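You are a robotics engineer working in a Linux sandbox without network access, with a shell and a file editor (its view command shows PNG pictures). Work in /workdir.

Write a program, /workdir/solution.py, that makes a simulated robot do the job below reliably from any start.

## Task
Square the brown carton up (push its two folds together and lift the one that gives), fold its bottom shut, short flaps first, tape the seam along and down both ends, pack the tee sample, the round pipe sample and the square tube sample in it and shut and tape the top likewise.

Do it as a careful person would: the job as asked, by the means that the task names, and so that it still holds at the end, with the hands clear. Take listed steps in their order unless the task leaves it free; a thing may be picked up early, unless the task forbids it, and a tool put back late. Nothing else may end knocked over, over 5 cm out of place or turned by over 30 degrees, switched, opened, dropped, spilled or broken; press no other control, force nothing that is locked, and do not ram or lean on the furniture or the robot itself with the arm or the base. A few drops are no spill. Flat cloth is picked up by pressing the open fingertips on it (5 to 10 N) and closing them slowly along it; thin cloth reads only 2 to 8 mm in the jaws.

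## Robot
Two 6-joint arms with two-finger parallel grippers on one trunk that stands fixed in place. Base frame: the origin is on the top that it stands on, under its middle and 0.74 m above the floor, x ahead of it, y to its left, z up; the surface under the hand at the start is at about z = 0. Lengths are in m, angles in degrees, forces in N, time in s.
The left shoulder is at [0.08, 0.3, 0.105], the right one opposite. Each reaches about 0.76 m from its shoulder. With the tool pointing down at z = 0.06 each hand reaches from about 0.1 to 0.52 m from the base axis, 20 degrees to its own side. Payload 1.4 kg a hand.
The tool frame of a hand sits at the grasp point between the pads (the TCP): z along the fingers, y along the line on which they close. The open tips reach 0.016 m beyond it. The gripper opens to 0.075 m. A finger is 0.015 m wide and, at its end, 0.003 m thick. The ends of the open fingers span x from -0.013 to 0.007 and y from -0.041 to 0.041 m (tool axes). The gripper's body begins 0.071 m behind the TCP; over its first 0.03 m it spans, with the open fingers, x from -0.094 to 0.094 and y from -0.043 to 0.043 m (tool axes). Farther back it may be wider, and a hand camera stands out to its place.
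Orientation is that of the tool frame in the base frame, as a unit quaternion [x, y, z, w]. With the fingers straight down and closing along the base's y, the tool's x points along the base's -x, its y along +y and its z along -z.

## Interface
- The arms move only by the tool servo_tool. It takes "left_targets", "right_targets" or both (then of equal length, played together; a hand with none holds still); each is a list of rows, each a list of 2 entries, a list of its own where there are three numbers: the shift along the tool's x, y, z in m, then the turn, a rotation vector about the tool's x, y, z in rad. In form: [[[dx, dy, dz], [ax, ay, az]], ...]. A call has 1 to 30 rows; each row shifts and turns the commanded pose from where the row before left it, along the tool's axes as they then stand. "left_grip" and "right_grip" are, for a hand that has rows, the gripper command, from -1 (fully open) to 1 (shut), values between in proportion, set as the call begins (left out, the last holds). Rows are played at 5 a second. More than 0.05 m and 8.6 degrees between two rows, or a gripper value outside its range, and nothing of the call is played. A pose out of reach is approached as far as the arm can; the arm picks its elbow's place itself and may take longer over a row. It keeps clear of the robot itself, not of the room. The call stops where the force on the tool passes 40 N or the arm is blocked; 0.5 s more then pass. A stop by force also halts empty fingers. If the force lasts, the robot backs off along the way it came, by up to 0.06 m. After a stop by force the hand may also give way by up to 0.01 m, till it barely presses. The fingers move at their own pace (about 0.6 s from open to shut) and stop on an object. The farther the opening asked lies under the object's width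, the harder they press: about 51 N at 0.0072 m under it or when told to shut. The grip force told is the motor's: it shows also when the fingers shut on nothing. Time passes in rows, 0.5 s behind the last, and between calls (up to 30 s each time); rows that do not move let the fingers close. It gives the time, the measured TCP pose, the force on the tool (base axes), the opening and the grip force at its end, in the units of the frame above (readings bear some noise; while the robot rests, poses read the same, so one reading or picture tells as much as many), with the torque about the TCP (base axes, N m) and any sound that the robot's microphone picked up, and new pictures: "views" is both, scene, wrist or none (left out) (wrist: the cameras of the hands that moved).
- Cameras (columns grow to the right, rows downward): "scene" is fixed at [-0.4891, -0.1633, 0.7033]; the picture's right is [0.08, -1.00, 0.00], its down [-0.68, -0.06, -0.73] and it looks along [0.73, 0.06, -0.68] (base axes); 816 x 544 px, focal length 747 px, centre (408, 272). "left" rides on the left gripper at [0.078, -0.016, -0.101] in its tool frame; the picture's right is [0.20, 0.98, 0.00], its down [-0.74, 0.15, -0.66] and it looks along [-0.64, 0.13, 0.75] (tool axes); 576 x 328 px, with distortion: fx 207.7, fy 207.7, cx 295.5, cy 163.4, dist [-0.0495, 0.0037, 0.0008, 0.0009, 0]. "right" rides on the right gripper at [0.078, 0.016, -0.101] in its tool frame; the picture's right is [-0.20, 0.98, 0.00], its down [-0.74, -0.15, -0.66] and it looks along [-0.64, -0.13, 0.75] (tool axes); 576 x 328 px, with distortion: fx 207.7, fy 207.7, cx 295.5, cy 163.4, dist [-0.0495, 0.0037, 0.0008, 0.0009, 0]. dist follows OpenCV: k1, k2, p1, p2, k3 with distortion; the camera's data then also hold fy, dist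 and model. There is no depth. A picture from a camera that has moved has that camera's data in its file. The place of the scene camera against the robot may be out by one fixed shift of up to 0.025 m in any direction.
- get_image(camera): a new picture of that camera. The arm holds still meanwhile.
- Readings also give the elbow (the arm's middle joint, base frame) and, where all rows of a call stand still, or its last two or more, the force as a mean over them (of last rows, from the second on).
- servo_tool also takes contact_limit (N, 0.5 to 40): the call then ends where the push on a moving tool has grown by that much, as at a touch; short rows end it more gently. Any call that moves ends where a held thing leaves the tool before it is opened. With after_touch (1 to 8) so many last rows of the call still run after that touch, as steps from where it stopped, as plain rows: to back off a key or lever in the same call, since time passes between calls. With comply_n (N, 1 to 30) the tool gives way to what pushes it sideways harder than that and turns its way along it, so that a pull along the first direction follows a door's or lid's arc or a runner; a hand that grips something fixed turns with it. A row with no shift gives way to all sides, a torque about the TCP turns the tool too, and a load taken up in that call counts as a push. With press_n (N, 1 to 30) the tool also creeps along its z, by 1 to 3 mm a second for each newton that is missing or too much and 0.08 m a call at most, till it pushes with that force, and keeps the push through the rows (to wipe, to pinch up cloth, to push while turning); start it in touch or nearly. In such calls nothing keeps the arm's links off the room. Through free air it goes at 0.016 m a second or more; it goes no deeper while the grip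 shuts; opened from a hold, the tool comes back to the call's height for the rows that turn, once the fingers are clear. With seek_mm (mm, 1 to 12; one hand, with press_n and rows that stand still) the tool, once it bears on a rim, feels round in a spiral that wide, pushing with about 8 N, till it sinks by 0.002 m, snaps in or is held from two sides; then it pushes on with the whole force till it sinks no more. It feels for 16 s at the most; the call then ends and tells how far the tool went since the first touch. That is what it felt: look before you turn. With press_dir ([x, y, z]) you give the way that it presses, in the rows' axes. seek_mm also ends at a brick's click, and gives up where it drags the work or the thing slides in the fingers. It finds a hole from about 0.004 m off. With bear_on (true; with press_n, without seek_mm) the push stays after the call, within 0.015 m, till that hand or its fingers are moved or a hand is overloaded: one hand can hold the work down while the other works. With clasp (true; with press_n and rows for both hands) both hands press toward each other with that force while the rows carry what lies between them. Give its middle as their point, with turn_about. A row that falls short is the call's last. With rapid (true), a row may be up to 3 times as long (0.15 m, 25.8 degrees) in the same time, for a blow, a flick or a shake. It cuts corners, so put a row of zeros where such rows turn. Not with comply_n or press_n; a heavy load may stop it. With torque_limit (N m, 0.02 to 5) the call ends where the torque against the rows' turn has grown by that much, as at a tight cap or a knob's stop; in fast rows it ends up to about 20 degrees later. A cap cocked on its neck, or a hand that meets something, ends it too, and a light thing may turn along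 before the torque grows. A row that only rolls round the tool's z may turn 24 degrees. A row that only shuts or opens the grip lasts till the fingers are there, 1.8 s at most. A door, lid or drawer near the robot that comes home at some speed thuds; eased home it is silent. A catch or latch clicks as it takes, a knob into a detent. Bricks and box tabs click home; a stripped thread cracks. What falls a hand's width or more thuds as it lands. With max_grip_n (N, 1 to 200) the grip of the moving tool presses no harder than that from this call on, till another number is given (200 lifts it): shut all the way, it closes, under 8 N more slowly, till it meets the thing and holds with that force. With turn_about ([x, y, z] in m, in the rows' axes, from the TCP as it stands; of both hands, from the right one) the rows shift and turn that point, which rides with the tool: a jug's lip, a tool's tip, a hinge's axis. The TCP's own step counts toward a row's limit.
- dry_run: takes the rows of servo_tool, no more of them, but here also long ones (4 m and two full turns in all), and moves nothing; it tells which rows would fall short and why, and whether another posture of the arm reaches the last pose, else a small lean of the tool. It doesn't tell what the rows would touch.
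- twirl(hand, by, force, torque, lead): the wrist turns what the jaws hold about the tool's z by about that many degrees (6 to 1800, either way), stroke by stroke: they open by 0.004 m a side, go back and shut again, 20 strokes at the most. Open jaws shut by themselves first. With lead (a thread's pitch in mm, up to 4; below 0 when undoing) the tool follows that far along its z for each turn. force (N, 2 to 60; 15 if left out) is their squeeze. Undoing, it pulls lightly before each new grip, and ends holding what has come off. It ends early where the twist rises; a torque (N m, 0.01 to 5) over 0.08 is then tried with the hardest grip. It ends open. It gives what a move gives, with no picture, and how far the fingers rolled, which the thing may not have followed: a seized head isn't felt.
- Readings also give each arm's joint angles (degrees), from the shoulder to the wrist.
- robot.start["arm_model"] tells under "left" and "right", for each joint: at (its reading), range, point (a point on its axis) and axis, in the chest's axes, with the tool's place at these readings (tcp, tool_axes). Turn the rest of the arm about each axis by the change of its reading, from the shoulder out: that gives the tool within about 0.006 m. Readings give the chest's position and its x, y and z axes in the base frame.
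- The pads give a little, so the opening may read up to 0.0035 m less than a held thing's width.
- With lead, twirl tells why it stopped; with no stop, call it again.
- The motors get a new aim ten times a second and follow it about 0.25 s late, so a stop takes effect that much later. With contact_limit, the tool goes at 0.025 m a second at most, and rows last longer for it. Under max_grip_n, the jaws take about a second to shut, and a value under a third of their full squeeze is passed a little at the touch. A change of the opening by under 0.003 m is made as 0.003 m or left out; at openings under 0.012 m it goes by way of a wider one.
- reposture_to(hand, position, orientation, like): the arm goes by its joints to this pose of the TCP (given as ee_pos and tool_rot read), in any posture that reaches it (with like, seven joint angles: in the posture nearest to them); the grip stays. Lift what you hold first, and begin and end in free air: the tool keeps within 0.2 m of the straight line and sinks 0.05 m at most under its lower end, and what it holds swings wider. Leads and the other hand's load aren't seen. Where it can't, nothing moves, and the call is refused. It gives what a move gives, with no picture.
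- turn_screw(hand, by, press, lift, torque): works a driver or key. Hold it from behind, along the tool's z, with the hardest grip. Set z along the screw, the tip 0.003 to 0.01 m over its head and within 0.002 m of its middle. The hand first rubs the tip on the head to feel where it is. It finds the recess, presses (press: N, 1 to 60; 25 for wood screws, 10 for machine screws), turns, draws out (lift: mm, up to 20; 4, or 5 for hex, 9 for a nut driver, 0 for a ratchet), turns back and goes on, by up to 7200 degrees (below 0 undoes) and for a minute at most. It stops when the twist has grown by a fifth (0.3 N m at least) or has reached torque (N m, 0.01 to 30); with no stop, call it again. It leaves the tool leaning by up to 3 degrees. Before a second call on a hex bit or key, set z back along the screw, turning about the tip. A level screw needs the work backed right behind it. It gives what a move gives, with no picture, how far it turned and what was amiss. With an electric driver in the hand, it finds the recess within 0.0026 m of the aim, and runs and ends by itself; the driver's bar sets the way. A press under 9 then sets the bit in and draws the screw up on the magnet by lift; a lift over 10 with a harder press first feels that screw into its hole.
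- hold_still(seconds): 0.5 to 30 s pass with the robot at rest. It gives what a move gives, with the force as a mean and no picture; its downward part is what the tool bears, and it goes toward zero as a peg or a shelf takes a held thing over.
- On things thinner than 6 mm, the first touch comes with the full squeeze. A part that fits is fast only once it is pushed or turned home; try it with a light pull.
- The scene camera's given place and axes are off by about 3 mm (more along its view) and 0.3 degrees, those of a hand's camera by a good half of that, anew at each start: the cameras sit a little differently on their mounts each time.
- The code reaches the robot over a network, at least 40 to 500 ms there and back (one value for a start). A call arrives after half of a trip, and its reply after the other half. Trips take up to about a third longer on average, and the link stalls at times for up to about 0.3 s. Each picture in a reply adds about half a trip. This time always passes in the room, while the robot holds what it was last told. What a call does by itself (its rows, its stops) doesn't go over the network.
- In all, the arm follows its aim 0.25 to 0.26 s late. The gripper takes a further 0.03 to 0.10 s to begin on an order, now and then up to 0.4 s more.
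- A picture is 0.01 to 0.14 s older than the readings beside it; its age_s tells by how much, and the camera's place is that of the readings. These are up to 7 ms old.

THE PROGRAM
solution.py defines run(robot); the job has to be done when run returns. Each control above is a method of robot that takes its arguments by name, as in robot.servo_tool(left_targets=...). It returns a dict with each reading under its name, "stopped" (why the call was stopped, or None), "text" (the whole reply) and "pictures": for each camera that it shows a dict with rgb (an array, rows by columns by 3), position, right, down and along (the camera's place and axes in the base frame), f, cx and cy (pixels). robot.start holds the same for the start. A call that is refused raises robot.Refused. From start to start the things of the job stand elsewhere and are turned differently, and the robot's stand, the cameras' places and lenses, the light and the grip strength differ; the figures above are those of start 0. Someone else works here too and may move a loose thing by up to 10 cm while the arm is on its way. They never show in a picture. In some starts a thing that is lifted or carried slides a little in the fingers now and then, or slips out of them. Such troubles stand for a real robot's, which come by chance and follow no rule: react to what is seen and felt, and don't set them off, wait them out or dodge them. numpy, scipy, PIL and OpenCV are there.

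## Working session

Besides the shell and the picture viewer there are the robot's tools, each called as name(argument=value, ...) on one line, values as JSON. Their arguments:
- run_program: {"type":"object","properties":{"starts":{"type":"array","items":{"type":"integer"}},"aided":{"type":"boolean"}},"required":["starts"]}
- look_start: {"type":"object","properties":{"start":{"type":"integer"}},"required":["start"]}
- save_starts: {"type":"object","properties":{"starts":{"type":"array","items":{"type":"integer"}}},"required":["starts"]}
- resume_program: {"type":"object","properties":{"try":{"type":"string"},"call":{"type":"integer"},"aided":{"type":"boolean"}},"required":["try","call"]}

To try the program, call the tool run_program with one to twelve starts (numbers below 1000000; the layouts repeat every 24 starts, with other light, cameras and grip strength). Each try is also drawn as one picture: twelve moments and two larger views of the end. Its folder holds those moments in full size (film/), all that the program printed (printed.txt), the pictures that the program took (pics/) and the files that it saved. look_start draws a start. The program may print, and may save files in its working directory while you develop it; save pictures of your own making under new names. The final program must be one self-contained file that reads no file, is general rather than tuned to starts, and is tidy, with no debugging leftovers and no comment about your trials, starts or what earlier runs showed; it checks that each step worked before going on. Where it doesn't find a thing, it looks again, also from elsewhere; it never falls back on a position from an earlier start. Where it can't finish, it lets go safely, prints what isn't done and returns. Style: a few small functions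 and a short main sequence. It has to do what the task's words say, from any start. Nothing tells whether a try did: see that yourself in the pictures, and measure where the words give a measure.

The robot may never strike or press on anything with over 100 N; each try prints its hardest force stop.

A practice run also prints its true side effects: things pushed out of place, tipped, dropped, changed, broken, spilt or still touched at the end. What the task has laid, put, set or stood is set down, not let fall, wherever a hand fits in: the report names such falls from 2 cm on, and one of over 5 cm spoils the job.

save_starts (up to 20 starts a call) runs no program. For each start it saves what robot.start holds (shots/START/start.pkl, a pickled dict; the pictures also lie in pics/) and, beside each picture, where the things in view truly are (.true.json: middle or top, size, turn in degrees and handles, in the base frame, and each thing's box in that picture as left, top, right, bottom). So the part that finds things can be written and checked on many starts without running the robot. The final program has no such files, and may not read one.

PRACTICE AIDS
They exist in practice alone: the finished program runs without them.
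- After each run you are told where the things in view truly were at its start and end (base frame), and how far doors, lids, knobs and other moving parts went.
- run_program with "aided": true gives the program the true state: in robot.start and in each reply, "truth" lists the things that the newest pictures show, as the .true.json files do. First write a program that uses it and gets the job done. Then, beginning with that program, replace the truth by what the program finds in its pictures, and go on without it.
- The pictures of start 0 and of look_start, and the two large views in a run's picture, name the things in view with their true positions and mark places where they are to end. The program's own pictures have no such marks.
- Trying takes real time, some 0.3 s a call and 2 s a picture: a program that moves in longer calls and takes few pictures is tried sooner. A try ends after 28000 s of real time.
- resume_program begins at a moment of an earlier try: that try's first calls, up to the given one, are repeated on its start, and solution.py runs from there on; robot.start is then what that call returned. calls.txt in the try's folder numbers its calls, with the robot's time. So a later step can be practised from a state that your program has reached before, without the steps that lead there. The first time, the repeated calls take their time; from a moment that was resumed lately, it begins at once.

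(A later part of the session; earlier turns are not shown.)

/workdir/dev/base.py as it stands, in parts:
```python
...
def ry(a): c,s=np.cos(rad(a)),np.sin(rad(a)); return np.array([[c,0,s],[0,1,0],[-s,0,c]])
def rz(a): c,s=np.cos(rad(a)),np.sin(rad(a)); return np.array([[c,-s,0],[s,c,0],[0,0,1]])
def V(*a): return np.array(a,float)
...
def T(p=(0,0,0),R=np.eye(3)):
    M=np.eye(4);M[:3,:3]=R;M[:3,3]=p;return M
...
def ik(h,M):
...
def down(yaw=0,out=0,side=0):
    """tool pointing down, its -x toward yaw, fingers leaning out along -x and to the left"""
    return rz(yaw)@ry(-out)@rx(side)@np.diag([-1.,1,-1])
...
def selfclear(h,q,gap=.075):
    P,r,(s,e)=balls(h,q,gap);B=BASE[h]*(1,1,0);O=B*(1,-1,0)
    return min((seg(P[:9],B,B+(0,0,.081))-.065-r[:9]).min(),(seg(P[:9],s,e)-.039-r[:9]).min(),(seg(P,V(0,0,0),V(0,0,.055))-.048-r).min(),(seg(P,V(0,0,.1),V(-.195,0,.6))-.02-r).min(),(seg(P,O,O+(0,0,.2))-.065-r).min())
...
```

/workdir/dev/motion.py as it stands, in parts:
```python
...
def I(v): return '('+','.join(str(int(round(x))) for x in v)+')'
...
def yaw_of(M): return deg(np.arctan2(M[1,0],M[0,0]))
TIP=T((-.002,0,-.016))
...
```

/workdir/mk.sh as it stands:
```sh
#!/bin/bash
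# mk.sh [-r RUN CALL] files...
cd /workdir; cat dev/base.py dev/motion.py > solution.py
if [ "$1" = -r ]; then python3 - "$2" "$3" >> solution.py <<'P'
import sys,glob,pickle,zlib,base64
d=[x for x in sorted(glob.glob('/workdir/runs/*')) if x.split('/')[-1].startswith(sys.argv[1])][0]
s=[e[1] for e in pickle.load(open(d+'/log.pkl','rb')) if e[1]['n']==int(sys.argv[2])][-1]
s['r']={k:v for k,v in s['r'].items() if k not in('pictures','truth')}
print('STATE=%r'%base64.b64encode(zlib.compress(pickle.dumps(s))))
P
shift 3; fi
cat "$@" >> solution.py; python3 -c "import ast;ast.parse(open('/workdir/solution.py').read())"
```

```bash
cd /workdir && cat dev/motion.py && cat dev/cart.py && cat dev/p15.py
```

```text
class Abort(Exception): pass
L,R='left','right'
SLACK=V(.42,.45,.9,.95,.75,.85);STIFF=V(80,80,80,10,10,10)
class Bot:
    def __init__(s,robot,state=None):
        s.robot=robot;s.r=robot.start;s.log=[];s.truth={};s.n=0;s.quiet=False
        s.cmd={h:pose_of(s.r,h) for h in BASE};s.goal={h:m.copy() for h,m in s.cmd.items()}
        s.side={h:np.zeros(6) for h in BASE};s.bias={h:np.zeros(6) for h in BASE};s.world={};s.mem={};s.push={h:[] for h in BASE}
        if state: s.__dict__.update(state)
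        s.note(s.r)
    def state(s): return pickle.loads(pickle.dumps({k:getattr(s,k) for k in('cmd','goal','side','bias','truth','n','world','mem','push','r')}))
    def note(s,r):
        s.truth_now={t['name']:t for t in r.get('truth',[]) or []};s.truth.update(s.truth_now)
    def pose(s,h): return pose_of(s.r,h)
    def gap(s,h): return s.r[h+'_finger_gap']
    def force(s,h): return np.array(s.r.get(h+'_mean force',s.r[h+'_wrist_force']))
    def aims(s,h,path):
        q=ik(h,s.goal[h])[0];out=[]
        for M in path:
            n,m=ik(h,M)
            if m<0: raise Abort(f'out of reach {h} {m:.1f} {n.round(0)}')
            s.side[h]=np.clip(s.side[h]+(n-q)/.2,-1,1);q=n
            tau=sum((jac(h,q).T@np.r_[F,np.cross(M[:3,:3]@p,F)] for F,p in s.push[h]),np.zeros(6))
            out.append(fk(h,np.clip(q+SLACK*s.side[h]+s.bias[h]+deg(tau/STIFF),LO[h],HI[h])))
        s.goal[h]=path[-1];return out
    def play(s,paths,grip=None,tag='',views='none',**kw):
        n=max(len(p) for p in paths.values())
        for h,p in paths.items():
            c=min(selfclear(h,ik(h,M)[0],s.gap(h)) for M in p)
            if c<.003: print('! self',h,tag,round(c,3))
        A={h:s.aims(h,list(p)+[p[-1]]*(n-len(p))) for h,p in paths.items()}
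        F={h:[s.cmd[h]] for h in A}
        for i in range(n):
            k=max(len(line(F[h][-1],A[h][i],.048,8.3)) for h in A)
            for h in A: a=F[h][-1];F[h]+=[lerp(a,A[h][i],(j+1)/k) for j in range(k)]
        n=len(F[h])-1
        for i in range(0,n,30):
            a={h+'_targets':rows_of(F[h][i],F[h][i+1:i+31]) for h in F}
            if grip and i==0: a.update({h+'_grip':g for h,g in grip.items()})
            s.r=r=s.robot.servo_tool(views=views if i+30>=n else 'none',**a,**kw);s.note(r);s.n+=1
            for h in F: s.cmd[h]=F[h][min(i+30,n)]
            msg=[l for l in r['text'].split('\n') if 'out of reach' in l or 'stopped' in l or 'sound' in l or 'heard' in l]
            if msg: print('   >>',[l[:40]+'..'+l[-110:] if len(l)>160 else l for l in msg])
            if r['stopped'] or 'approached as far' in r['text']: s.log.append((tag,s.state()));raise Abort('stop '+tag)
        s.log.append((tag,s.state()))
        s.say(tag,paths)
    def say(s,tag,hs):
        if tag and not s.quiet: print(f'#{s.n} {tag} t{s.r["time"]:.0f}',*[f'|{h[0]} p{I(s.pose(h)[:3,3]*1000)} e{I((s.pose(h)-s.goal[h])[:3,3]*1000)} a{I(deg(rotvec(s.pose(h)[:3,:3]@s.goal[h][:3,:3].T)))} F{I(s.force(h))} g{s.gap(h)*1000:.0f}' for h in hs],carton_state(s))
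    def move(s,h,g,tag='',ds=.03,da=7,wait=0,grip=None,**kw):
        s.play({h:line(s.goal[h],g,ds,da)+[g]*wait},None if grip is None else {h:grip},tag,**kw)
    def swing(s,h,g,tag='',wait=0,grip=None,**kw):
        s.play({h:jline(h,s.goal[h],g)+[g]*wait},None if grip is None else {h:grip},tag,**kw)
    def grip(s,h,g,tag='',**kw): s.play({h:[s.goal[h]]*4},{h:g},tag,**kw)
    def settle(s,h,n=3,tag='',tol=.0012):
        for i in range(n):
            d,a=dist(s.pose(h),s.goal[h])
            if d<tol and a<1: break
            e=ik(h,s.goal[h])[0]-ik(h,s.pose(h))[0];k=abs(e)>.12
            s.side[h][k]=np.sign(e[k]);s.bias[h][k]+=e[k]*.8;s.play({h:[s.goal[h]]},tag=tag)
    def touch(s,h,g,tag='touch',early=.012,far=.02):
        """creep to g and on until something holds the hand back; returns where it got to"""
        d=unit(g[:3,3]-s.goal[h][:3,3]);s.move(h,shift(g,*(-d*early)),ds=.008);lag=lambda:(s.goal[h]-s.pose(h))[:3,3]@d;l0=lag()
        for i in range(int((early+far)/.004)):
            l0=min(l0,lag())
            if lag()-l0>.005: break
            s.move(h,shift(s.goal[h],*(d*.004)),ds=.002)
        s.say(tag,[h]);return s.pose(h)
    def room(s,h,q,skip=()):
        o=R if h==L else L;P,r,_=balls(h,q,s.gap(h));Q,t,_=balls(o,ik(o,s.goal[o])[0],s.gap(o))
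        if s.mem.get('load'+h) is not None: X=s.mem['load'+h];P=np.vstack([P,xf(fk(h,q),X[:,:3])]);r=np.r_[r,X[:,3]]
        return min(selfclear(h,q,s.gap(h))+.01,outside(P,r,[v for k,v in s.world.items() if k not in skip]),(P[:,2]-r).min()+.005,(np.linalg.norm(P[:,None]-Q,axis=-1)-r[:,None]-t).min())
    def travel(s,h,g,tag='',grip=None,**kw):
        s.bias[h]*=0;a=ik(h,s.goal[h])[0];z,m=ik(h,g);rng=np.random.default_rng(0)
        if m<0: raise Abort(f'out of reach {h} {tag} {m:.1f} {z.round(0)}')
        ra,rz_=s.room(h,a),s.room(h,z);pa,pz=s.goal[h][:3,3],g[:3,3]
        def ok(u,v,need):
            n=int(abs(u-v).max()/4)+2
            for t in rng.permutation(n):
                q=u+(v-u)*t/(n-1);M=fk(h,q);p=M[:3,3]
                if abs(ik(h,M)[0]-q).max()>1 or s.room(h,q)<min(need,ra-.002+.2*np.linalg.norm(p-pa),rz_-.002+.2*np.linalg.norm(p-pz)): return False
            return True
        way=[z] if ok(a,z,.03) else None
        for i in range(600):
            if way: break
            need=.03-.02*i/600;w=.3+i/150;k=1+i%2
            via=[np.clip(a+(z-a)*t+rng.normal(size=6)*V(8,15,15,20,15,15)*w+V(0,-10,-5,0,0,0)*w,LO[h]+4,HI[h]-4) for t in((rng.uniform(),) if k==1 else(.1,.9))]
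            if all(s.room(h,q)>need for q in via) and all(ok(u,v,need) for u,v in zip([a]+via,via+[z])): way=via+[z]
        if not way: raise Abort(f'no way {h} {tag} {ra:.3f} {rz_:.3f}')
        if rz_<.005: print('! tight',h,tag,round(rz_,3))
        P=[]
        for q in way: P+=jline(h,P[-1] if P else s.goal[h],fk(h,q))
        s.play({h:P},None if grip is None else {h:grip},tag,**kw)
    def press(s,h,F,tag='',at=(0,0,.016),n=3,**kw):
        s.push[h]=[(V(*F),V(*at))] if any(F) else [];s.play({h:[s.goal[h]]*n},tag=tag,**kw)
    def look(s,cam='scene'):
        r=s.robot.get_image(camera=cam);s.note(r);s.n+=1;s.log.append(('look',s.state(),r));return r['pictures'][cam]
    def save(s):
        pickle.dump(s.log,open('log.pkl','wb'));print('END call',s.n);print('\n'+' '*2500)
def shift(M,*d): return T(M[:3,3]+V(*d),M[:3,:3])
def frame(z,x):
    z=unit(z);x=unit(np.asarray(x,float)-z*(z@np.asarray(x,float)));return np.stack([x,np.cross(z,x),z],1)
def I(v): return '('+','.join(str(int(round(x))) for x in v)+')'
def carton_state(b):
    N=b.truth_now;g=lambda n:(f"{N['brown carton '+n]['now']:.0f}" if 'brown carton '+n in N else '?')
    w=[N['brown carton '+k+' wall']['now'] if k!='back' else 180-N['brown carton back wall']['now'] for k in('left','right','back') if 'brown carton '+k+' wall' in N]
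    o=f'W{w[0]:.1f}' if w else 'W?'
    for e in('bottom','top'): o+=' '+e[0].upper()+'/'.join(g(f'{w} {e} flap') for w in('left','right','front','back'))
    t=N.get('brown carton')
    if t: o+=f" C{I(V(*t['centre'])*1000)}y{t['yaw']:.0f}t{t['tilt']}"
    return o
def run(robot):
    import base64,zlib
    b=Bot(robot,pickle.loads(zlib.decompress(base64.b64decode(STATE))) if 'STATE' in globals() else None)
    try: see_world(b);job(b)
    except (Abort,robot.Refused) as e: print('ABORT',e)
    except Exception:
        import traceback;print(traceback.format_exc())
    b.save()
def cframe(b):
    """the flat carton's frame, from its top layer"""
    t=b.truth['brown carton left wall'];a=b.truth['brown carton back wall'];u=V(*a['centre'])-t['centre'];u[2]=0;u=unit(u)
    return T(V(*t['centre'][:2],0)+u*.035,frame((0,0,1),u))
def yaw_of(M): return deg(np.arctan2(M[1,0],M[0,0]))
TIP=T((-.002,0,-.016))
def thing(b,n): t=b.truth[n];return T((*t['centre'][:2],0),rz(t['yaw']))
def see_world(b):
    if 'leaflet' in b.truth: b.world['leaflet']=tent(thing(b,'leaflet'))
    if 'red tape gun' in b.truth and b.mem.get('loadright') is None: b.world['gun']=box(thing(b,'red tape gun'),(-.154,-.063,0),(.154,.063,.058))
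CAM={h:T((.078,k*.016,-.101),frame((-.64,-k*.13,.75),(-k*.20,.98,0))) for h,k in((L,-1),(R,1))}
def view(b,h,eye,target,up=-12):
    """best reachable tool pose whose camera stands at eye and has target in the part of the picture that the fingers leave free"""
    best=None
    for roll in range(0,360,15):
        z=unit(V(*target)-eye);M=T(eye,frame(z,np.cross(z,(0,0,1)))@rz(roll)@rx(up))@inv(CAM[h]);q,m=ik(h,M)
        k=min(m/300,b.room(h,q)) if m>0 else m
        if best is None or k>best[0]: best=(k,M)
    return best[1]
def W(b):
    N=b.truth_now
    return 180-N['brown carton back wall']['now'] if 'brown carton back wall' in N else N['brown carton left wall']['now']
def part(b,n): return V(*b.truth['brown carton '+n]['centre'])
def cpose(b):
    """true pose of the square carton: origin mid of the walls, x to the right wall, y to the top, z to the back wall"""
    Q={'left wall':(-.112,0,0),'right wall':(.112,0,0),'back wall':(0,0,.077),'':(0,0,-.077)}
    for w,p in list(Q.items()):
        w=w.split(' ')[0] or 'front';p=V(*p)
        for e,k in(('top',1),('bottom',-1)):
            t=b.truth_now.get(f'brown carton {w} {e} flap')
            if t: a=rad(t['now']);Q[f'{w} {e} flap']=p-unit(p)*.0375*np.sin(a)+V(0,k*(.05+.0375*np.cos(a)),0)
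    K=[k for k in Q if ('brown carton '+k).strip() in b.truth_now]
    A=np.array([Q[k] for k in K],float);B=np.array([b.truth_now[('brown carton '+k).strip()]['centre'] for k in K])
    r=Rot.align_vectors(B-B.mean(0),A-A.mean(0))[0].as_matrix();return T(B.mean(0)-r@A.mean(0),r)
def cshow(b):
    if 'MOCK' in globals(): return
    M=cpose(b);print('   carton',I(M[:3,3]*1000),I(Rot.from_matrix(M[:3,:3]).as_euler('ZYX',degrees=True)),f'W{W(b):.0f}')
P0=V(0,0,.016)
def fold(th): return V(.11+.15*np.cos(rad(th)),0,.004+.15*np.sin(rad(th)))
def job(b):
    t=b.truth['brown carton'];C=T((*t['centre'][:2],0),rz(t['yaw']));u=C[:3,0]
    b.move(R,b.goal[R],'hold',wait=28);b.move(R,b.goal[R],'hold',wait=28)
    b.push[R]=[];g=b.goal[R]
    for th in(130,115,100,85): b.move(R,shift(g,*(C[:3,:3]@(fold(th)-fold(145)+V(.003,0,.003)))),f'back{th}',ds=.01)
    b.move(R,shift(b.goal[R],*(u*.03+V(0,0,.02))),'wait',wait=5,views='scene');cshow(b)
    M=cpose(b) if 'MOCK' not in globals() else C;C=T(M[:3,3]*(1,1,0),rz(yaw_of(M)))
    O={L:ry(-45)@down(90),R:ry(30)@down(90,15)};sg={L:-1,R:1}
    at=lambda h,C,y,z,d=0:C@T((sg[h]*(.116+d),y,z),O[h])@TIP
    y,z=-.04,.05
    b.world['carton']=box(C,(-.114,-.126,0),(.114,.126,.158))
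    for h in(R,L): b.travel(h,at(h,C,y,z,.025),'pre')
    b.play({h:line(b.goal[h],at(h,C,y,z),.006) for h in O},tag='in')
    def go(Cs,tag,**kw):
        for h in O: b.push[h]=[(-sg[h]*Cs[-1][:3,0]*5,P0)]
        b.play({h:[at(h,c,y,z) for c in Cs] for h in O},tag=tag,**kw);cshow(b)
    go([C]*4,'clasp');G=T((.274,-.19,0),rz(-55))
    go(line(C,G,.01,3),'slide',views='scene')
    for i in range(6): go(line(shift(G,0,0,.025*i),shift(G,0,0,.025*(i+1)),.008),'lift',views='scene' if i in(2,5) else 'none')
```

View /workdir/start0/pics/000_scene.png

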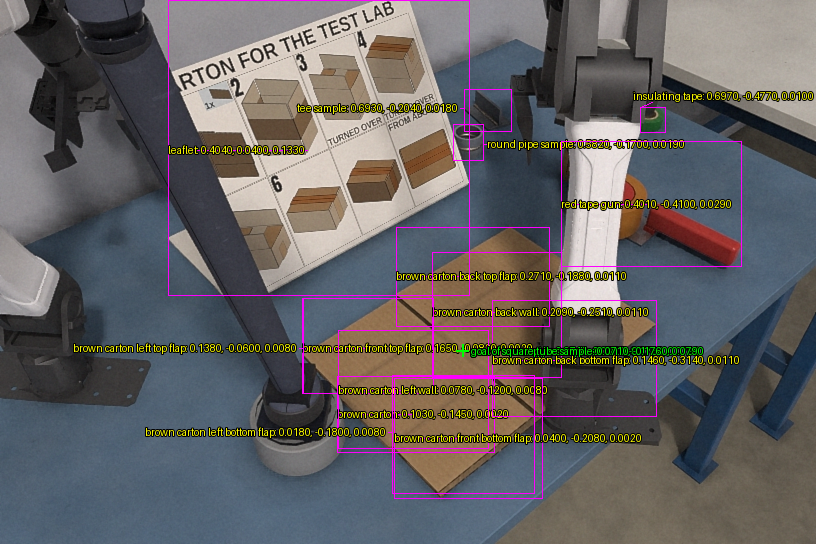

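```bash
cd /workdir && cat dev/p9.py dev/p11.py dev/p10.py dev/p12.py dev/gun.py; cat dev/mock.py dev/last.py; cat dev/tools.py
```

```text
def drag(b,G):
    K={L:T((-.06,.02,.01),ry(-15)@down(90))@TIP,R:T((.10,.03,.013),ry(8)@down(90))@TIP}
    C=cframe(b)
    for h in K: b.travel(h,shift(C@K[h],0,0,.04),grip=1)
    C=cframe(b)
    for h in K: b.goal[h]=b.touch(h,C@K[h]);b.press(h,(0,0,-4))
    for i in range(2):
        C=cframe(b);n=int(max(dist(C,G)[0]/.012,dist(C,G)[1]/3))+1
        b.play({h:[lerp(C,G,(k+1)/n)@inv(C)@b.goal[h] for k in range(n)] for h in K},tag='drag')
        if 'MOCK' in globals(): break
    b.push={L:[],R:[]};b.play({h:line(b.pose(h),shift(b.pose(h),0,0,.04)) for h in K},tag='up')
def fold(th): return V(.11+.15*np.cos(rad(th)),0,.004+.15*np.sin(rad(th)))
def job(b):
    G=T((.205,-.105,0),rz(-60))
    drag(b,G)
    C=G if 'MOCK' in globals() else cframe(b);u=C[:3,0]
    gl=lambda x,z:C@T((x,0,z),rz(-18)@ry(-38)@down(90))@TIP
    gr=lambda x,z,t=28:C@T((x,0,z),ry(t)@down(90))@TIP
    b.travel(R,gr(.28,.04));b.travel(L,gl(-.125,.04))
    b.goal[L]=b.touch(L,gl(-.125,.006));b.press(L,(0,0,-14),'anchor')
    z0=b.touch(R,gr(.28,.002))[2,3]-gr(0,0)[2,3];print('z0',z0)
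    b.move(R,gr(.275,z0+.006));b.settle(R)
    M=b.touch(R,gr(.25,z0+.006),far=.04);b.move(R,shift(M,0,0,.001),'in')
    b.press(L,u*8+V(0,0,-14));M=b.goal[R];A=V(-.11,0,.004)
    for th,f in((2,8),(8,14),(14,18),(20,16),(28,12),(38,9),(50,6),(62,4),(76,3),(90,3)):
        d=C[:3,:3]@(fold(th)-fold(2));b.push[R]=[(-f*(C[:3,:3]@unit(fold(th)-A)),V(0,0,.016))]
        b.move(R,T(M[:3,3]+d,C[:3,:3]@ry(28-th*.4)@down(90)),f'th{th}',ds=.008,wait=1,views='both' if th in(38,90) else 'none')
    b.push[R]=[];g=b.goal[R];b.move(R,shift(g,*(u*.06)),'rel',ds=.01,wait=5,views='scene');b.move(R,b.goal[R],'wait',wait=25)
P0=V(0,0,.016)
def W(b): return 180-b.truth['brown carton back wall']['now']
def trial(b,tl,tr,h,fs=(5,10,16,22,28)):
    C=cframe(b);u=C[:3,0];b.quiet=True;b.bias[R]*=0
    gl=lambda x,z:C@T((x,0,z),rz(-18)@ry(-tl)@down(90))@TIP
    gr=lambda x,z:C@T((x,0,z),ry(tr)@down(90))@TIP
    b.play({L:line(b.goal[L],gl(-.116,.035)),R:line(b.goal[R],gr(.28,.03))})
    b.goal[L]=b.touch(L,gl(-.116,.006));b.press(L,(0,0,-14))
    z0=b.touch(R,gr(.28,.0))[2,3]-gr(0,0)[2,3]
    b.move(R,gr(.28,z0+h+.006));b.move(R,gr(.27,z0+h));b.settle(R)
    b.move(R,gr(.25,z0+h),ds=.005);o=[]
    loc=lambda k:xf(inv(C)@b.pose(k),P0)*1000
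    for f in fs:
        b.push[L]=[(u*f*.8+V(0,0,-max(14,f*.7)),P0)];b.push[R]=[(-u*f,P0)];b.play({k:[b.goal[k]]*3 for k in(L,R)})
        p=loc(R);o.append(f'F{f} x{p[0]:.0f} z{p[2]-z0*1000:.1f} W{W(b):.1f}')
        if W(b)>3.5 or p[0]<225: break
    for i in range(2):
        b.move(R,shift(b.goal[R],0,0,.008),ds=.004,wait=1);p=loc(R);o.append(f'up x{p[0]:.0f} z{p[2]-z0*1000:.1f} W{W(b):.1f}')
    print(b.n,tl,tr,h,f'z0 {z0*1000:.1f} L',I(loc(L)),I(b.force(R)),'|'.join(o))
    b.move(R,shift(b.goal[R],0,0,-.016),ds=.004)
    b.push={L:[(V(0,0,-8),P0)],R:[]};b.play({k:[b.goal[k]]*3 for k in(L,R)});b.move(R,shift(b.goal[R],*(u*.03)))
    b.push[L]=[];b.move(L,shift(b.goal[L],*(-u*.01+V(0,0,.02))));print('  after',W(b))
def job(b):
    b.push[L]=[];b.move(L,shift(b.goal[L],0,0,.02))
    for a in((38,28,.009),(46,28,.007),(46,6,.004),(30,6,.004),(30,28,.008),(38,28,.004)):
        trial(b,*a)
P0=V(0,0,.016)
def fold(th): return V(.11+.15*np.cos(rad(th)),0,.004+.15*np.sin(rad(th)))
def job(b):
    b.quiet=False;C=cframe(b);u=C[:3,0]
    M=T(b.pose(R)[:3,3]*(1,1,0)+b.goal[R][:3,3]*(0,0,1),b.goal[R][:3,:3]);A=V(-.11,0,.004)
    for th,f in((10,26),(14,24),(20,20),(28,16),(38,12),(50,9),(62,7),(76,5),(90,4)):
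        d=C[:3,:3]@(fold(th)-fold(7));b.push[R]=[(-f*(C[:3,:3]@unit(fold(th)-A)),P0)]
        b.push[L]=[(u*f*.8+V(0,0,-max(14,f*.7)),P0)]
        N=T(xf(M,P0)+d,C[:3,:3]@ry(max(28-th*.6,-3))@down(90))@T(-P0)
        b.play({R:line(b.goal[R],N,.008),L:[b.goal[L]]},tag=f'th{th}',views='both' if th in(38,90) else 'none')
    b.push[R]=[];g=b.goal[R];b.move(R,shift(g,*(u*.06)),'rel',ds=.01,wait=5,views='scene');b.move(R,b.goal[R],'wait',wait=25)
P0=V(0,0,.016)
def fold(th): return V(.11+.15*np.cos(rad(th)),0,.004+.15*np.sin(rad(th)))
def W(b):
    N=b.truth_now
    return 180-N['brown carton back wall']['now'] if 'brown carton back wall' in N else N['brown carton left wall']['now']
def cf(b):
    t=b.truth['brown carton'];return T((*t['centre'][:2],0),rz(t['yaw']))
def job(b):
    b.quiet=False;C=cf(b);u=C[:3,0]
    for i in range(4): b.move(R,b.goal[R],'hold',wait=28)
    b.push[R]=[];g=b.goal[R]
    for th in(80,65,50,35,20): b.move(R,shift(g,*(C[:3,:3]@(fold(th)-fold(90))+u*.0003*(90-th))),f'back{th}',ds=.01)
    b.move(R,shift(b.goal[R],*(u*.02+V(0,0,.02))),'wait',wait=25,views='scene')
    C=cf(b);w=W(b);PC=V(0,.008,-.004)
    O=C[:3,:3]@ry(-20)@down(90,15)
    PC[1]*=np.sign((O.T@-u)[1])
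    at=lambda th,dx=0:T(xf(C,fold(th)+V(dx+.003,0,.003)),O)@T(-PC)
    b.move(R,at(w,.02),'pre');b.move(R,at(w,0),'at',ds=.005)
    for th,h,n in((w+5,4,2),(55,5,3),(70,5,4),(85,5,7),(88,4,12)):
        b.push[R]=[(-u*h+V(0,0,-n),PC)];b.play({R:line(b.goal[R],at(th),.008)},tag=f'th{th}')
    b.push[L]=[];b.move(L,shift(b.goal[L],*(-u*.02+V(0,0,.02))),'Lout',views='scene')
    b.travel(L,fk(L,V(-40,-25,110,55,0,0)),'Laway',views='scene')
    for th,h,n in((100,2,10),(115,1,7),(130,0,5),(145,0,4)):
        b.push[R]=[(-u*h+V(0,0,-n),PC)];b.play({R:line(b.goal[R],at(th),.008)},tag=f'th{th}',views='scene' if th>140 else 'none')
    b.push[R]=[]
    for th in(130,115,100,85,70): b.move(R,at(th,.003),f'back{th}',ds=.01)
    b.move(R,shift(b.goal[R],*(u*.02+V(0,0,.02))),'wait',wait=25,views='scene')
P0=V(0,0,.016)
NAT=T((.141,-.050,.029),rz(-5))
GB=np.array([[0,0,0,.028],[-.05,.025,0,.03],[-.108,.051,0,.058],[-.18,.013,0,.02],[-.22,.013,0,.02],[-.26,.013,0,.02],[-.285,.013,0,.02]])
GRASP=T((-.205,.014,-.006),down(180));GI=inv(GRASP)
WEIGHT=(V(0,0,4.5),xf(GI,(-.12,.03,0)))
def gun_at(x,z,g): return T((x,0,z),ry(-g)@np.array([[-1,0,0],[0,0,1],[0,1,0.]]))
def gun_truth(b): t=b.truth['red tape gun'];return I(V(*t['centre'])*1000),t['yaw'],t['tilt']
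def take_gun(b):
    M=thing(b,'red tape gun')@NAT@GRASP;b.mem['gunhome']=M
    b.travel(R,shift(M,0,0,.08),'over gun',grip=-.6);b.settle(R);b.move(R,M,'at gun',ds=.015);b.settle(R);b.grip(R,1,'grip')
    b.world.pop('gun');b.mem['loadright']=np.c_[xf(GI,GB[:,:3]),GB[:,3]];b.push[R]=[WEIGHT]
    b.move(R,shift(M,0,0,.08),'lift',ds=.015);print(gun_truth(b))
# kinematic stand-in: catches crashes, reach and self-collision before a real run
import sys,io,contextlib,os;sys.path.insert(0,'/workdir/dev');os.chdir('/tmp')
G={'__name__':'sol','MOCK':1};exec(open('/workdir/solution.py').read(),G);globals().update({k:v for k,v in G.items() if k!='__name__'})
import base64,zlib,json
class Mock:
    class Refused(Exception): pass
    def __init__(s,k):
        s.start=pickle.load(open(f'/workdir/shots/{k%24}/start.pkl','rb'));s.pics=s.start['pictures'];D={}
        for c in ('scene','left','right'):
            for t in json.load(open(f'/workdir/shots/{k%24}/pics/000_{c}.true.json'))['things']: D[t['name']]=t
        s.start['truth']=list(D.values());s.cmd={h:pose_of(s.start,h) for h in BASE}
        if 'STATE' in G:
            st=pickle.loads(zlib.decompress(base64.b64decode(G['STATE'])));s.cmd=st['cmd'];s.start=dict(st['r'],truth=list(st['truth'].values()),pictures=s.pics)
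        s.r=dict(s.start,text='',stopped=None)
    def servo_tool(s,views=None,**a):
        s.r=r=dict(s.r)
        for h in BASE:
            for d,w in a.get(h+'_targets',[]): s.cmd[h]=s.cmd[h]@T(d,rot(w))
            M=s.cmd[h];r[h+'_ee_pos']=[*M[:2,3],max(M[2,3],-.016*M[2,2])];r[h+'_tool_rot']=Rot.from_matrix(M[:3,:3]).as_quat()
            if h+'_grip' in a: r[h+'_finger_gap']=.0375*(1-a[h+'_grip'])
        r['time']+=.5+.2*max(len(a.get(h+'_targets',[])) for h in BASE);return r
    def get_image(s,camera): return {'pictures':s.pics,'truth':s.start['truth']}
o=io.StringIO()
with contextlib.redirect_stdout(o): G['run'](Mock(int(sys.argv[1])))
for l in o.getvalue().split('\n'):
    if l.strip() and (not l.startswith('#') or len(sys.argv)>2): print(l[:200])
import sys;sys.path.insert(0,'/workdir/dev')
from tools import *
d=sorted(glob.glob('/workdir/runs/*_start*'))[-int(os.environ.get('K',1))];print(d)
for l in open(d+'/printed.txt'):
    if l.strip(): print(l.rstrip()[:int(os.environ.get('W',260))])
cams=sys.argv[1] if len(sys.argv)>1 else 's'
n=int(sys.argv[2]) if len(sys.argv)>2 else 3;sc=float(sys.argv[3]) if len(sys.argv)>3 else .6
ims=[]
for f in sorted(glob.glob(d+'/pics/*.png')):
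    b=os.path.basename(f)
    if b.split('_')[1][0] in cams and not b.startswith('000'):
        im=cv2.imread(f)
        if 's' in cams and im.shape[0]<400: im=cv2.resize(im,(816,465))
        im=(255*(im/255.)**.8).astype(np.uint8);cv2.putText(im,b[:-4],(5,25),0,.8,(0,255,255),2);ims.append(im)
if len(sys.argv)>4: ims=eval('ims['+sys.argv[4]+']')
tile(ims or [np.zeros((8,8,3),np.uint8)],n,scale=sc)
import sys;sys.path.insert(0,'/workdir/dev')
from base import *
import json,os,glob
def start(s): return pickle.load(open(f'/workdir/shots/{s}/start.pkl','rb'))
def truth(s):
    D={}
    for c in ('scene','left','right'):
        for t in json.load(open(f'/workdir/shots/{s}/pics/000_{c}.true.json'))['things']: D[t['name']]=t
    return D
def loadpic(path):
    p={k:(np.array(v) if isinstance(v,list) else v) for k,v in json.load(open(path[:-4]+'.json')).items()}
    p['rgb']=cv2.imread(path)[:,:,::-1].copy();return p
def ortho(pic,M,x0,x1,y0,y1,res=.0005,grid=.02,gamma=.7):
    xs=np.arange(x0,x1,res);ys=np.arange(y1,y0,-res);X,Y=np.meshgrid(xs,ys)
    P=xf(M,np.stack([X,Y,0*X],-1).reshape(-1,3));uv=project(pic,P).reshape(*X.shape,2).astype(np.float32)
    im=cv2.remap(pic['rgb'][:,:,::-1].copy(),uv[...,0],uv[...,1],cv2.INTER_CUBIC)
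    im=(255*(im/255.)**gamma).astype(np.uint8)
    if grid:
        for k in range(int(np.ceil(x0/grid)),int(x1/grid)+1):
            c=int((k*grid-x0)/res);im[::4,c:c+1]=(0,255,255) if k%5==0 else (200,200,200)
            if k%2==0: cv2.putText(im,f'{k*grid*1000:.0f}',(c,12),0,.4,(0,255,255))
        for k in range(int(np.ceil(y0/grid)),int(y1/grid)+1):
            c=int((y1-k*grid)/res);im[c:c+1,::4]=(0,255,255) if k%5==0 else (200,200,200);cv2.putText(im,f'{k*grid*1000:.0f}',(0,c),0,.4,(0,255,255))
    return im
def tile(ims,n,path='/workdir/viz/a.png',scale=1):
    h=max(i.shape[0] for i in ims);w=max(i.shape[1] for i in ims)
    ims=[cv2.copyMakeBorder(i,0,h-i.shape[0],0,w-i.shape[1],0) for i in ims]
    while len(ims)%n: ims.append(ims[0]*0)
    o=np.vstack([np.hstack(ims[i:i+n]) for i in range(0,len(ims),n)])
    if scale!=1:o=cv2.resize(o,None,fx=scale,fy=scale,interpolation=cv2.INTER_AREA if scale<1 else cv2.INTER_CUBIC)
    cv2.imwrite(path,o)
LAY=[s for s in range(24) if s!=21]
def layout(s):
    t=truth(s);L={}
    for n,k in (('leaflet','leaf'),('red tape gun','gun'),('tee sample','tee'),('round pipe sample','pipe'),('square tube sample','tube'),('insulating tape','itape')):
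        if n in t: L[k]=(T((*t[n]['centre'][:2],0),rz(t[n]['yaw'])),t[n]['size'])
    if 'brown carton inside' in t:
        c=t['brown carton inside'];L['carton']=(T((*c['top'][:2],0),rz(c['yaw']))@T((0,.045,0)),None)
    if s==10:
        p=start(s)['pictures']['scene'];a,b=on_plane(p,[(339,280),(540,172)]);u=unit(b-a);yaw=deg(np.arctan2(u[1],u[0]))
        L['leaf']=(T((a+b)/2,rz(yaw))@T((0,.0965,0)),[.42,.193,.265])
    if s==17: L['carton']=(T((.147,-.135,0),rz(-72)),None)
    return L
class Top:
    def __init__(s,x0=-.1,x1=.9,y0=-.85,y1=.45,res=.004): s.x1,s.y1,s.res=x1,y1,res;s.im=np.full((int((x1-x0)/res),int((y1-y0)/res),3),255,np.uint8)
    def px(s,P): P=np.atleast_2d(P);return np.c_[(s.y1-P[:,1])/s.res,(s.x1-P[:,0])/s.res].round().astype(np.int32)
    def poly(s,P,c,fill=False): (cv2.fillPoly(s.im,[s.px(P)],c) if fill else cv2.polylines(s.im,[s.px(P)],True,c,1,cv2.LINE_AA))
    def rect(s,M,x0,x1,y0,y1,c,fill=False): s.poly(xf(M,[(x0,y0,0),(x1,y0,0),(x1,y1,0),(x0,y1,0)]),c,fill)
    def circ(s,p,r,c,t=1): cv2.circle(s.im,tuple(int(v) for v in s.px(p)[0]),int(r/s.res),c,t,cv2.LINE_AA)
    def lay(s,k,carton=True):
        L=layout(k)
        for n,(M,z) in L.items():
            if n=='carton':
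                if carton: s.rect(M,-.11,.26,-.126,.126,(40,110,170))
            else: s.rect(M,-z[0]/2,z[0]/2,-z[1]/2,z[1]/2,{'leaf':(200,0,200),'gun':(0,0,255),'itape':(0,160,0)}.get(n,(60,60,60)))
        for p in (BASE['left'],BASE['right'],V(0,0,0)): s.circ(p,.04,(0,0,0),-1)
        return s
```

```bash
cd /workdir && ls runs; ls runs/026* runs/026*/film; python3 - <<'P'
import json,glob
for f in sorted(glob.glob('shots/12/pics/*scene*.true.json'))+sorted(glob.glob('shots/12/*scene*.true.json')):
    print(f);d=json.load(open(f))
    for t in (d if isinstance(d,list) else d['things']): print(t)
P
```

```text
003_start1
004_start0
005_start0
006_start0
007_start22
008_start22
009_start22
010_start22
011_start22
012_start22
013_start22
014_start22
014_start46
015_start15
016_start15
017_start15
018_start15
019_start15
020_start15
021_start12
022_start12
023_start12
024_start12
025_start12
026_start12
027_start12
028_start12
029_start12
030_start12
runs/026_start12:
calls.txt
film
film.png
log.pkl
pics
printed.txt
solution.py

runs/026_start12/film:
00_63s.png
01_68s.png
02_76s.png
03_82s.png
04_89s.png
05_102s.png
06_107s.png
07_121s.png
08_125s.png
09_131s.png
10_150s.png
11_150s.png
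shots/12/pics/000_scene.true.json
{'name': 'tee sample', 'centre': [0.763, -0.298, 0.018], 'size': [0.08, 0.048, 0.036], 'yaw': 95.0, 'tilt': 0, 'foot_top_z': [0.0, 0.036], 'box': [417, 133, 439, 151]}
{'name': 'brown carton inside', 'top': [0.145, -0.155, 0.079], 'size': [0.208, 0.138], 'yaw': -72.0}
{'name': 'round pipe sample', 'centre': [0.749, -0.124, 0.019], 'size': [0.048, 0.048, 0.038], 'yaw': 77.0, 'tilt': 0, 'foot_top_z': [0.0, 0.038], 'box': [369, 135, 379, 152]}
{'name': 'square tube sample', 'centre': [0.68, -0.454, 0.015], 'size': [0.09, 0.03, 0.03], 'yaw': -110.0, 'tilt': 0, 'foot_top_z': [0.0, 0.03], 'box': [480, 146, 517, 168]}
{'name': 'brown carton back top flap', 'centre': [0.318, -0.257, 0.011], 'handles': [[0.346, -0.248, 0.011]], 'moves': 'turns', 'axis': [-0.3, 0.95, 0.0], 'pivot': [0.282, -0.269, 0.011], 'now': 0.0, 'shut_open': [90.0, 0.0], 'box': [393, 258, 466, 309]}
{'name': 'brown carton back wall', 'centre': [0.233, -0.284, 0.011], 'moves': 'turns', 'axis': [-0.95, -0.3, 0.0], 'pivot': [0.267, -0.389, 0.009], 'now': 178.0, 'shut_open': [90.0, 0.0], 'box': [405, 278, 514, 347]}
{'name': 'red tape gun', 'centre': [0.471, -0.48, 0.029], 'size': [0.307, 0.125, 0.058], 'yaw': 50.0, 'tilt': 0, 'foot_top_z': [0.0, 0.058], 'handles': [[0.424, -0.563, 0.029]], 'box': [483, 167, 588, 244]}
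{'name': 'leaflet', 'centre': [0.466, 0.017, 0.133], 'size': [0.42, 0.193, 0.265], 'yaw': -43.0, 'tilt': 0, 'foot_top_z': [0.0, 0.265], 'box': [219, 102, 405, 323]}
{'name': 'brown carton front top flap', 'centre': [0.273, -0.114, 0.002], 'handles': [[0.301, -0.105, 0.002]], 'moves': 'turns', 'axis': [0.3, -0.95, 0.0], 'pivot': [0.236, -0.126, 0.002], 'now': 0.0, 'shut_open': [90.0, 0.0], 'box': [338, 286, 406, 335]}
{'name': 'brown carton back bottom flap', 'centre': [0.149, -0.311, 0.011], 'handles': [[0.131, -0.354, 0.011]], 'moves': 'turns', 'axis': [0.3, -0.95, 0.0], 'pivot': [0.185, -0.299, 0.011], 'now': 0.0, 'shut_open': [90.0, 0.0], 'box': [426, 311, 529, 375]}
{'name': 'brown carton left top flap', 'centre': [0.258, -0.082, 0.008], 'handles': [[0.287, -0.073, 0.008]], 'moves': 'turns', 'axis': [-0.3, 0.95, -0.03], 'pivot': [0.222, -0.094, 0.008], 'now': 0.0, 'shut_open': [90.0, 0.0], 'box': [339, 286, 405, 336]}
{'name': 'brown carton left wall', 'centre': [0.177, -0.108, 0.008], 'moves': 'turns', 'axis': [-0.95, -0.3, 0.0], 'pivot': [0.2, -0.179, 0.009], 'now': 2.0, 'shut_open': [90.0, 0.0], 'box': [344, 311, 424, 372]}
{'name': 'brown carton front bottom flap', 'centre': [0.103, -0.168, 0.002], 'handles': [[0.064, -0.143, 0.002]], 'moves': 'turns', 'axis': [-0.3, 0.95, 0.0], 'pivot': [0.14, -0.157, 0.002], 'now': 0.0, 'shut_open': [90.0, 0.0], 'box': [362, 348, 462, 403]}
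{'name': 'brown carton left bottom flap', 'centre': [0.096, -0.133, 0.008], 'handles': [[0.075, -0.165, 0.009]], 'moves': 'turns', 'axis': [0.3, -0.95, 0.03], 'pivot': [0.133, -0.122, 0.008], 'now': 0.0, 'shut_open': [90.0, 0.0], 'box': [361, 345, 438, 401]}
```

```bash
cd /workdir && cat > dev/t.py <<'P'
import sys;sys.path.insert(0,'/workdir/dev')
from tools import *
exec(open('/workdir/dev/motion.py').read())
import itertools
sg={L:-1,R:1}
for G in (T((.274,-.19,0),rz(-55)),T((.30,-.18,0),rz(-65)),T((.29,-.21,0),rz(-55)),T((.30,-.20,0),rz(-75))):
  print(G[:2,3],yaw_of(G))
  for h in (L,R):
    res=[]
    for tilt,out,yaw in itertools.product((28,32,36,45,60),range(-20,80,10),(90,-90)):
        O=ry(sg[h]*tilt)@down(yaw,out if yaw==90 else -out)
        m=[];c=[]
        for y,z in((-.04,.05),(0,.1),(0,.17)):
            M=G@T((sg[h]*.116,y,z),O)@TIP;q,k=ik(h,M);m.append(k);c.append(selfclear(h,q,0))
        res.append((min(min(m)/300,min(c)),tilt,out,yaw,I(m),I(V(*c)*1000)))
    res.sort(reverse=True)
    for r in res[:4]: print('  ',h,round(r[0],3),r[1:])
P
python3 dev/t.py; cat runs/026_start12/printed.txt | grep -v '^ *$' | tail -22
```

```text
[ 0.274 -0.19 ] -55.0
   left 0.075 (45, -20, 90, '(22,28,28)', '(85,123,148)')
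   left 0.073 (36, -20, 90, '(22,28,28)', '(106,141,166)')
   left 0.073 (32, -20, 90, '(22,28,28)', '(115,150,174)')
   left 0.072 (28, -20, 90, '(22,28,28)', '(125,158,182)')
   right 0.064 (28, 50, 90, '(33,34,22)', '(64,88,98)')
   right 0.063 (32, 50, 90, '(31,31,19)', '(66,90,96)')
   right 0.054 (45, 60, 90, '(20,19,19)', '(54,75,82)')
   right 0.053 (36, 60, 90, '(22,23,23)', '(53,74,87)')
[ 0.3  -0.18] -65.0
   left 0.13 (36, -20, 90, '(40,47,41)', '(130,183,208)')
   left 0.119 (32, -10, 90, '(36,42,37)', '(122,170,195)')
   left 0.115 (36, -10, 90, '(36,42,42)', '(115,164,189)')
   left 0.114 (32, -20, 90, '(41,47,34)', '(138,189,214)')
   right 0.06 (32, 40, 90, '(39,36,20)', '(60,93,98)')
   right 0.059 (36, 40, 90, '(36,34,18)', '(63,94,96)')
   right 0.058 (28, 40, 90, '(41,39,23)', '(58,93,100)')
   right 0.05 (45, 50, 90, '(25,26,26)', '(50,83,88)')
[ 0.29 -0.21] -55.0
   left 0.093 (28, -20, -90, '(46,40,36)', '(93,129,141)')
   left 0.086 (32, -20, -90, '(45,40,40)', '(86,126,143)')
   left 0.079 (36, -20, -90, '(45,40,40)', '(79,120,145)')
   left 0.079 (32, -10, -90, '(49,44,39)', '(79,114,124)')
   right 0.077 (28, 60, 90, '(24,26,26)', '(77,95,108)')
   right 0.077 (32, 60, 90, '(23,24,24)', '(78,95,106)')
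   right 0.074 (36, 60, 90, '(22,22,22)', '(78,96,103)')
   right 0.063 (28, 50, 90, '(33,33,19)', '(89,110,113)')
[ 0.3 -0.2] -75.0
   left 0.138 (45, -20, 90, '(50,48,44)', '(138,197,208)')
   left 0.122 (36, -10, 90, '(48,52,37)', '(132,188,214)')
   left 0.119 (32, 0, 90, '(43,49,36)', '(120,174,196)')
   left 0.118 (60, -20, 90, '(44,40,40)', '(118,177,209)')
   right 0.046 (28, 30, 90, '(36,30,14)', '(49,83,88)')
   right 0.04 (45, 40, 90, '(31,31,15)', '(40,72,76)')
   right 0.039 (32, 30, 90, '(34,28,12)', '(52,83,85)')
   right 0.035 (36, 40, 90, '(36,36,20)', '(35,72,82)')
#70 back20 t109 |r p(335,-326,77) e(0,1,6) a(0,-1,0) F(0,2,4) g0 W41.2 B0/-0/0/0 T1/?/?/0 C(205,-98,2)y-61t0
#71 wait t115 |r p(345,-344,99) e(0,1,7) a(0,-1,0) F(-6,1,-2) g0 W41.2 B0/-0/0/0 T1/?/?/0 C(205,-98,2)y-61t0
#72 pre t116 |r p(325,-318,107) e(-4,2,2) a(1,1,0) F(5,-1,3) g0 W41.2 B0/-0/0/0 T1/?/?/0 C(205,-98,2)y-61t0
#73 at t118 |r p(319,-303,107) e(0,0,2) a(0,0,0) F(6,-2,2) g0 W41.2 B0/-0/0/0 T1/?/?/0 C(205,-98,2)y-61t0
#74 th46.19999999999999 t119 |r p(307,-289,110) e(-8,6,-4) a(2,1,0) F(1,-4,-4) g0 W44.2 B0/-0/0/0 T1/?/?/0 C(204,-97,2)y-61t0
#75 th55 t120 |r p(299,-273,125) e(-8,7,-4) a(2,2,0) F(1,-4,-3) g0 W53.0 B0/-0/0/0 T1/?/?/0 C(205,-97,2)y-61t0
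#76 th70 t121 |r p(282,-242,144) e(-8,7,-4) a(2,2,1) F(0,-6,-2) g0 W68.3 B0/-0/0/0 T1/?/?/0 C(205,-98,2)y-61t0
#77 th85 t123 |r p(263,-210,153) e(-9,6,-3) a(2,2,0) F(-1,-7,1) g0 W82.5 B0/-0/0/0 T1/?/?/0 C(205,-98,3)y-61t0
#78 th88 t124 |r p(260,-206,152) e(-7,3,-4) a(1,2,0) F(0,-6,5) g0 W84.0 B0/-0/0/0 T1/?/?/0 C(205,-98,3)y-61t0
#79 Lout t125 |l p(143,27,36) e(2,3,-4) a(1,-1,1) F(-1,-1,-1) g0 W83.5 B0/-0/0/0 T1/?/?/0 C(205,-98,2)y-61t0
#80 Laway t131 |l p(268,126,214) e(2,-2,1) a(0,-1,0) F(-1,-2,2) g0 W83.6 B0/-0/0/0 T1/?/?/0 C(205,-98,2)y-61t0
#81 th100 t133 |r p(247,-183,150) e(-6,-2,-4) a(0,2,0) F(-1,-6,2) g0 W93.2 B0/-0/0/0 T1/?/?/0 C(204,-96,2)y-61t0
#82 th115 t134 |r p(229,-152,140) e(-6,-4,-2) a(0,1,0) F(-1,-5,0) g0 W106.7 B0/-0/0/0 T1/?/?/0 C(202,-92,2)y-61t0
#83 th130 t136 |r p(219,-121,121) e(1,-1,0) a(0,0,0) F(2,-1,4) g0 W120.7 B3/-0/0/0 T1/?/?/0 C(213,-85,2)y-68t0
#84 th145 t137 |r p(208,-103,96) e(3,-6,4) a(-1,-1,0) F(2,-3,4) g0 W135.0 B3/-0/0/-1 T2/-0/?/0 C(216,-85,2)y-69t0
#85 back130 t139 |r p(221,-126,124) e(1,-4,2) a(-1,-1,0) F(-2,-1,-4) g0 W118.7 B1/-0/0/-1 T1/-0/?/0 C(214,-81,2)y-69t0
#86 back115 t140 |r p(235,-154,144) e(-1,-3,2) a(0,0,0) F(-1,0,-4) g0 W103.6 B1/-0/0/-1 T1/-0/?/0 C(214,-80,2)y-69t0
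#87 back100 t142 |r p(252,-184,156) e(-2,0,2) a(0,-1,0) F(1,6,4) g0 W87.9 B1/-0/0/-1 T1/-0/?/0 C(214,-80,2)y-69t0
#88 back85 t143 |r p(272,-219,158) e(-1,0,2) a(0,0,0) F(3,4,4) g0 W77.0 B1/-0/0/-1 T1/-0/?/0 C(214,-80,2)y-69t0
#89 back70 t144 |r p(289,-252,149) e(-2,0,2) a(0,0,0) F(3,6,4) g0 W76.8 B1/-0/0/-1 T1/-0/?/0 C(214,-80,2)y-69t0
#90 wait t150 |r p(298,-270,169) e(-2,-1,2) a(0,0,0) F(-3,0,-5) g0 W76.8 B1/-0/0/-1 T1/-0/?/0 C(214,-80,2)y-69t0
END call 90
```

```bash
cd /workdir && sed -i 's/O={L:ry(-45)@down(90),R:ry(30)@down(90,15)}/O={L:ry(-36)@down(90,-20),R:ry(32)@down(90,42)}/; s/G=T((.274,-.19,0),rz(-55))/G=T((.29,-.19,0),rz(-60))/' dev/p15.py && ./mk.sh -r 026 84 dev/cart.py dev/p15.py && python3 dev/mock.py 12 v
```

```text
#85 hold t144 |r p(203,-96,86) e(-3,1,-7) a(0,0,0) F(2,-3,4) g0 W135.0 B3/-0/0/-1 T2/-0/0/0 C(216,-85,2)y-69t0
#86 hold t150 |r p(203,-96,86) e(-3,1,-7) a(0,0,0) F(2,-3,4) g0 W135.0 B3/-0/0/-1 T2/-0/0/0 C(216,-85,2)y-69t0
#87 back130 t152 |r p(218,-127,135) e(2,-3,11) a(1,-1,0) F(2,-3,4) g0 W135.0 B3/-0/0/-1 T2/-0/0/0 C(216,-85,2)y-69t0
#88 back115 t153 |r p(226,-157,154) e(-1,-2,9) a(1,0,1) F(2,-3,4) g0 W135.0 B3/-0/0/-1 T2/-0/0/0 C(216,-85,2)y-69t0
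#89 back100 t154 |r p(235,-196,158) e(-6,-6,1) a(0,1,1) F(2,-3,4) g0 W135.0 B3/-0/0/-1 T2/-0/0/0 C(216,-85,2)y-69t0
#90 back85 t155 |r p(254,-227,160) e(-1,-1,1) a(1,-1,1) F(2,-3,4) g0 W135.0 B3/-0/0/-1 T2/-0/0/0 C(216,-85,2)y-69t0
#91 wait t157 |r p(263,-256,187) e(-3,-2,9) a(1,-1,1) F(2,-3,4) g0 W135.0 B3/-0/0/-1 T2/-0/0/0 C(216,-85,2)y-69t0
! tight right pre -0.036
! self right pre -0.046
#92 pre t160 |r p(224,-241,59) e(0,0,-2) a(0,-1,0) F(2,-3,4) g0 W135.0 B3/-0/0/-1 T2/-0/0/0 C(216,-85,2)y-69t0
#93 pre t165 |l p(131,44,55) e(-1,1,-6) a(1,0,1) F(-1,-1,2) g0 W135.0 B3/-0/0/-1 T2/-0/0/0 C(216,-85,2)y-69t0
! self right in -0.047
#94 in t166 |l p(146,13,65) e(5,-6,3) a(-1,-1,1) F(-1,-1,2) g0 |r p(214,-218,57) e(0,0,-4) a(0,0,0) F(2,-3,4) g0 W135.0 B3/-0/0/-1 T2/-0/0/0 C(216,-85,2)y-69t0
! self right clasp -0.042
#95 clasp t168 |l p(161,-3,80) e(20,-23,19) a(-5,-5,2) F(-1,-1,2) g0 |r p(198,-204,60) e(-16,14,-1) a(4,4,2) F(2,-3,4) g0 W135.0 B3/-0/0/-1 T2/-0/0/0 C(216,-85,2)y-69t0
! self right slide -0.042
#96 slide t171 |l p(221,-123,85) e(21,-24,23) a(-6,-5,3) F(-1,-1,2) g0 |r p(293,-303,69) e(-16,18,8) a(6,5,0) F(2,-3,4) g0 W135.0 B3/-0/0/-1 T2/-0/0/0 C(216,-85,2)y-69t0
#97 lift t172 |l p(217,-117,111) e(18,-19,24) a(-5,-4,3) F(-1,-1,2) g0 |r p(293,-304,97) e(-16,17,11) a(5,4,0) F(2,-3,4) g0 W135.0 B3/-0/0/-1 T2/-0/0/0 C(216,-85,2)y-69t0
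#98 lift t173 |l p(217,-116,135) e(17,-18,23) a(-5,-4,3) F(-1,-1,2) g0 |r p(293,-304,123) e(-15,17,12) a(5,4,0) F(2,-3,4) g0 W135.0 B3/-0/0/-1 T2/-0/0/0 C(216,-85,2)y-69t0
#99 lift t175 |l p(216,-115,159) e(16,-17,22) a(-5,-4,3) F(-1,-1,2) g0 |r p(294,-304,148) e(-15,17,12) a(5,4,0) F(2,-3,4) g0 W135.0 B3/-0/0/-1 T2/-0/0/0 C(216,-85,2)y-69t0
#100 lift t176 |l p(215,-114,183) e(16,-16,21) a(-4,-4,3) F(-1,-1,2) g0 |r p(293,-304,174) e(-15,17,13) a(5,4,0) F(2,-3,4) g0 W135.0 B3/-0/0/-1 T2/-0/0/0 C(216,-85,2)y-69t0
#101 lift t177 |l p(215,-113,206) e(15,-15,20) a(-4,-4,3) F(-1,-1,2) g0 |r p(296,-305,198) e(-13,16,11) a(5,3,0) F(2,-3,4) g0 W135.0 B3/-0/0/-1 T2/-0/0/0 C(216,-85,2)y-69t0
ABORT out of reach right -0.0 [-31.  -2.  95.  88. -51. -49.]
END call 101
```

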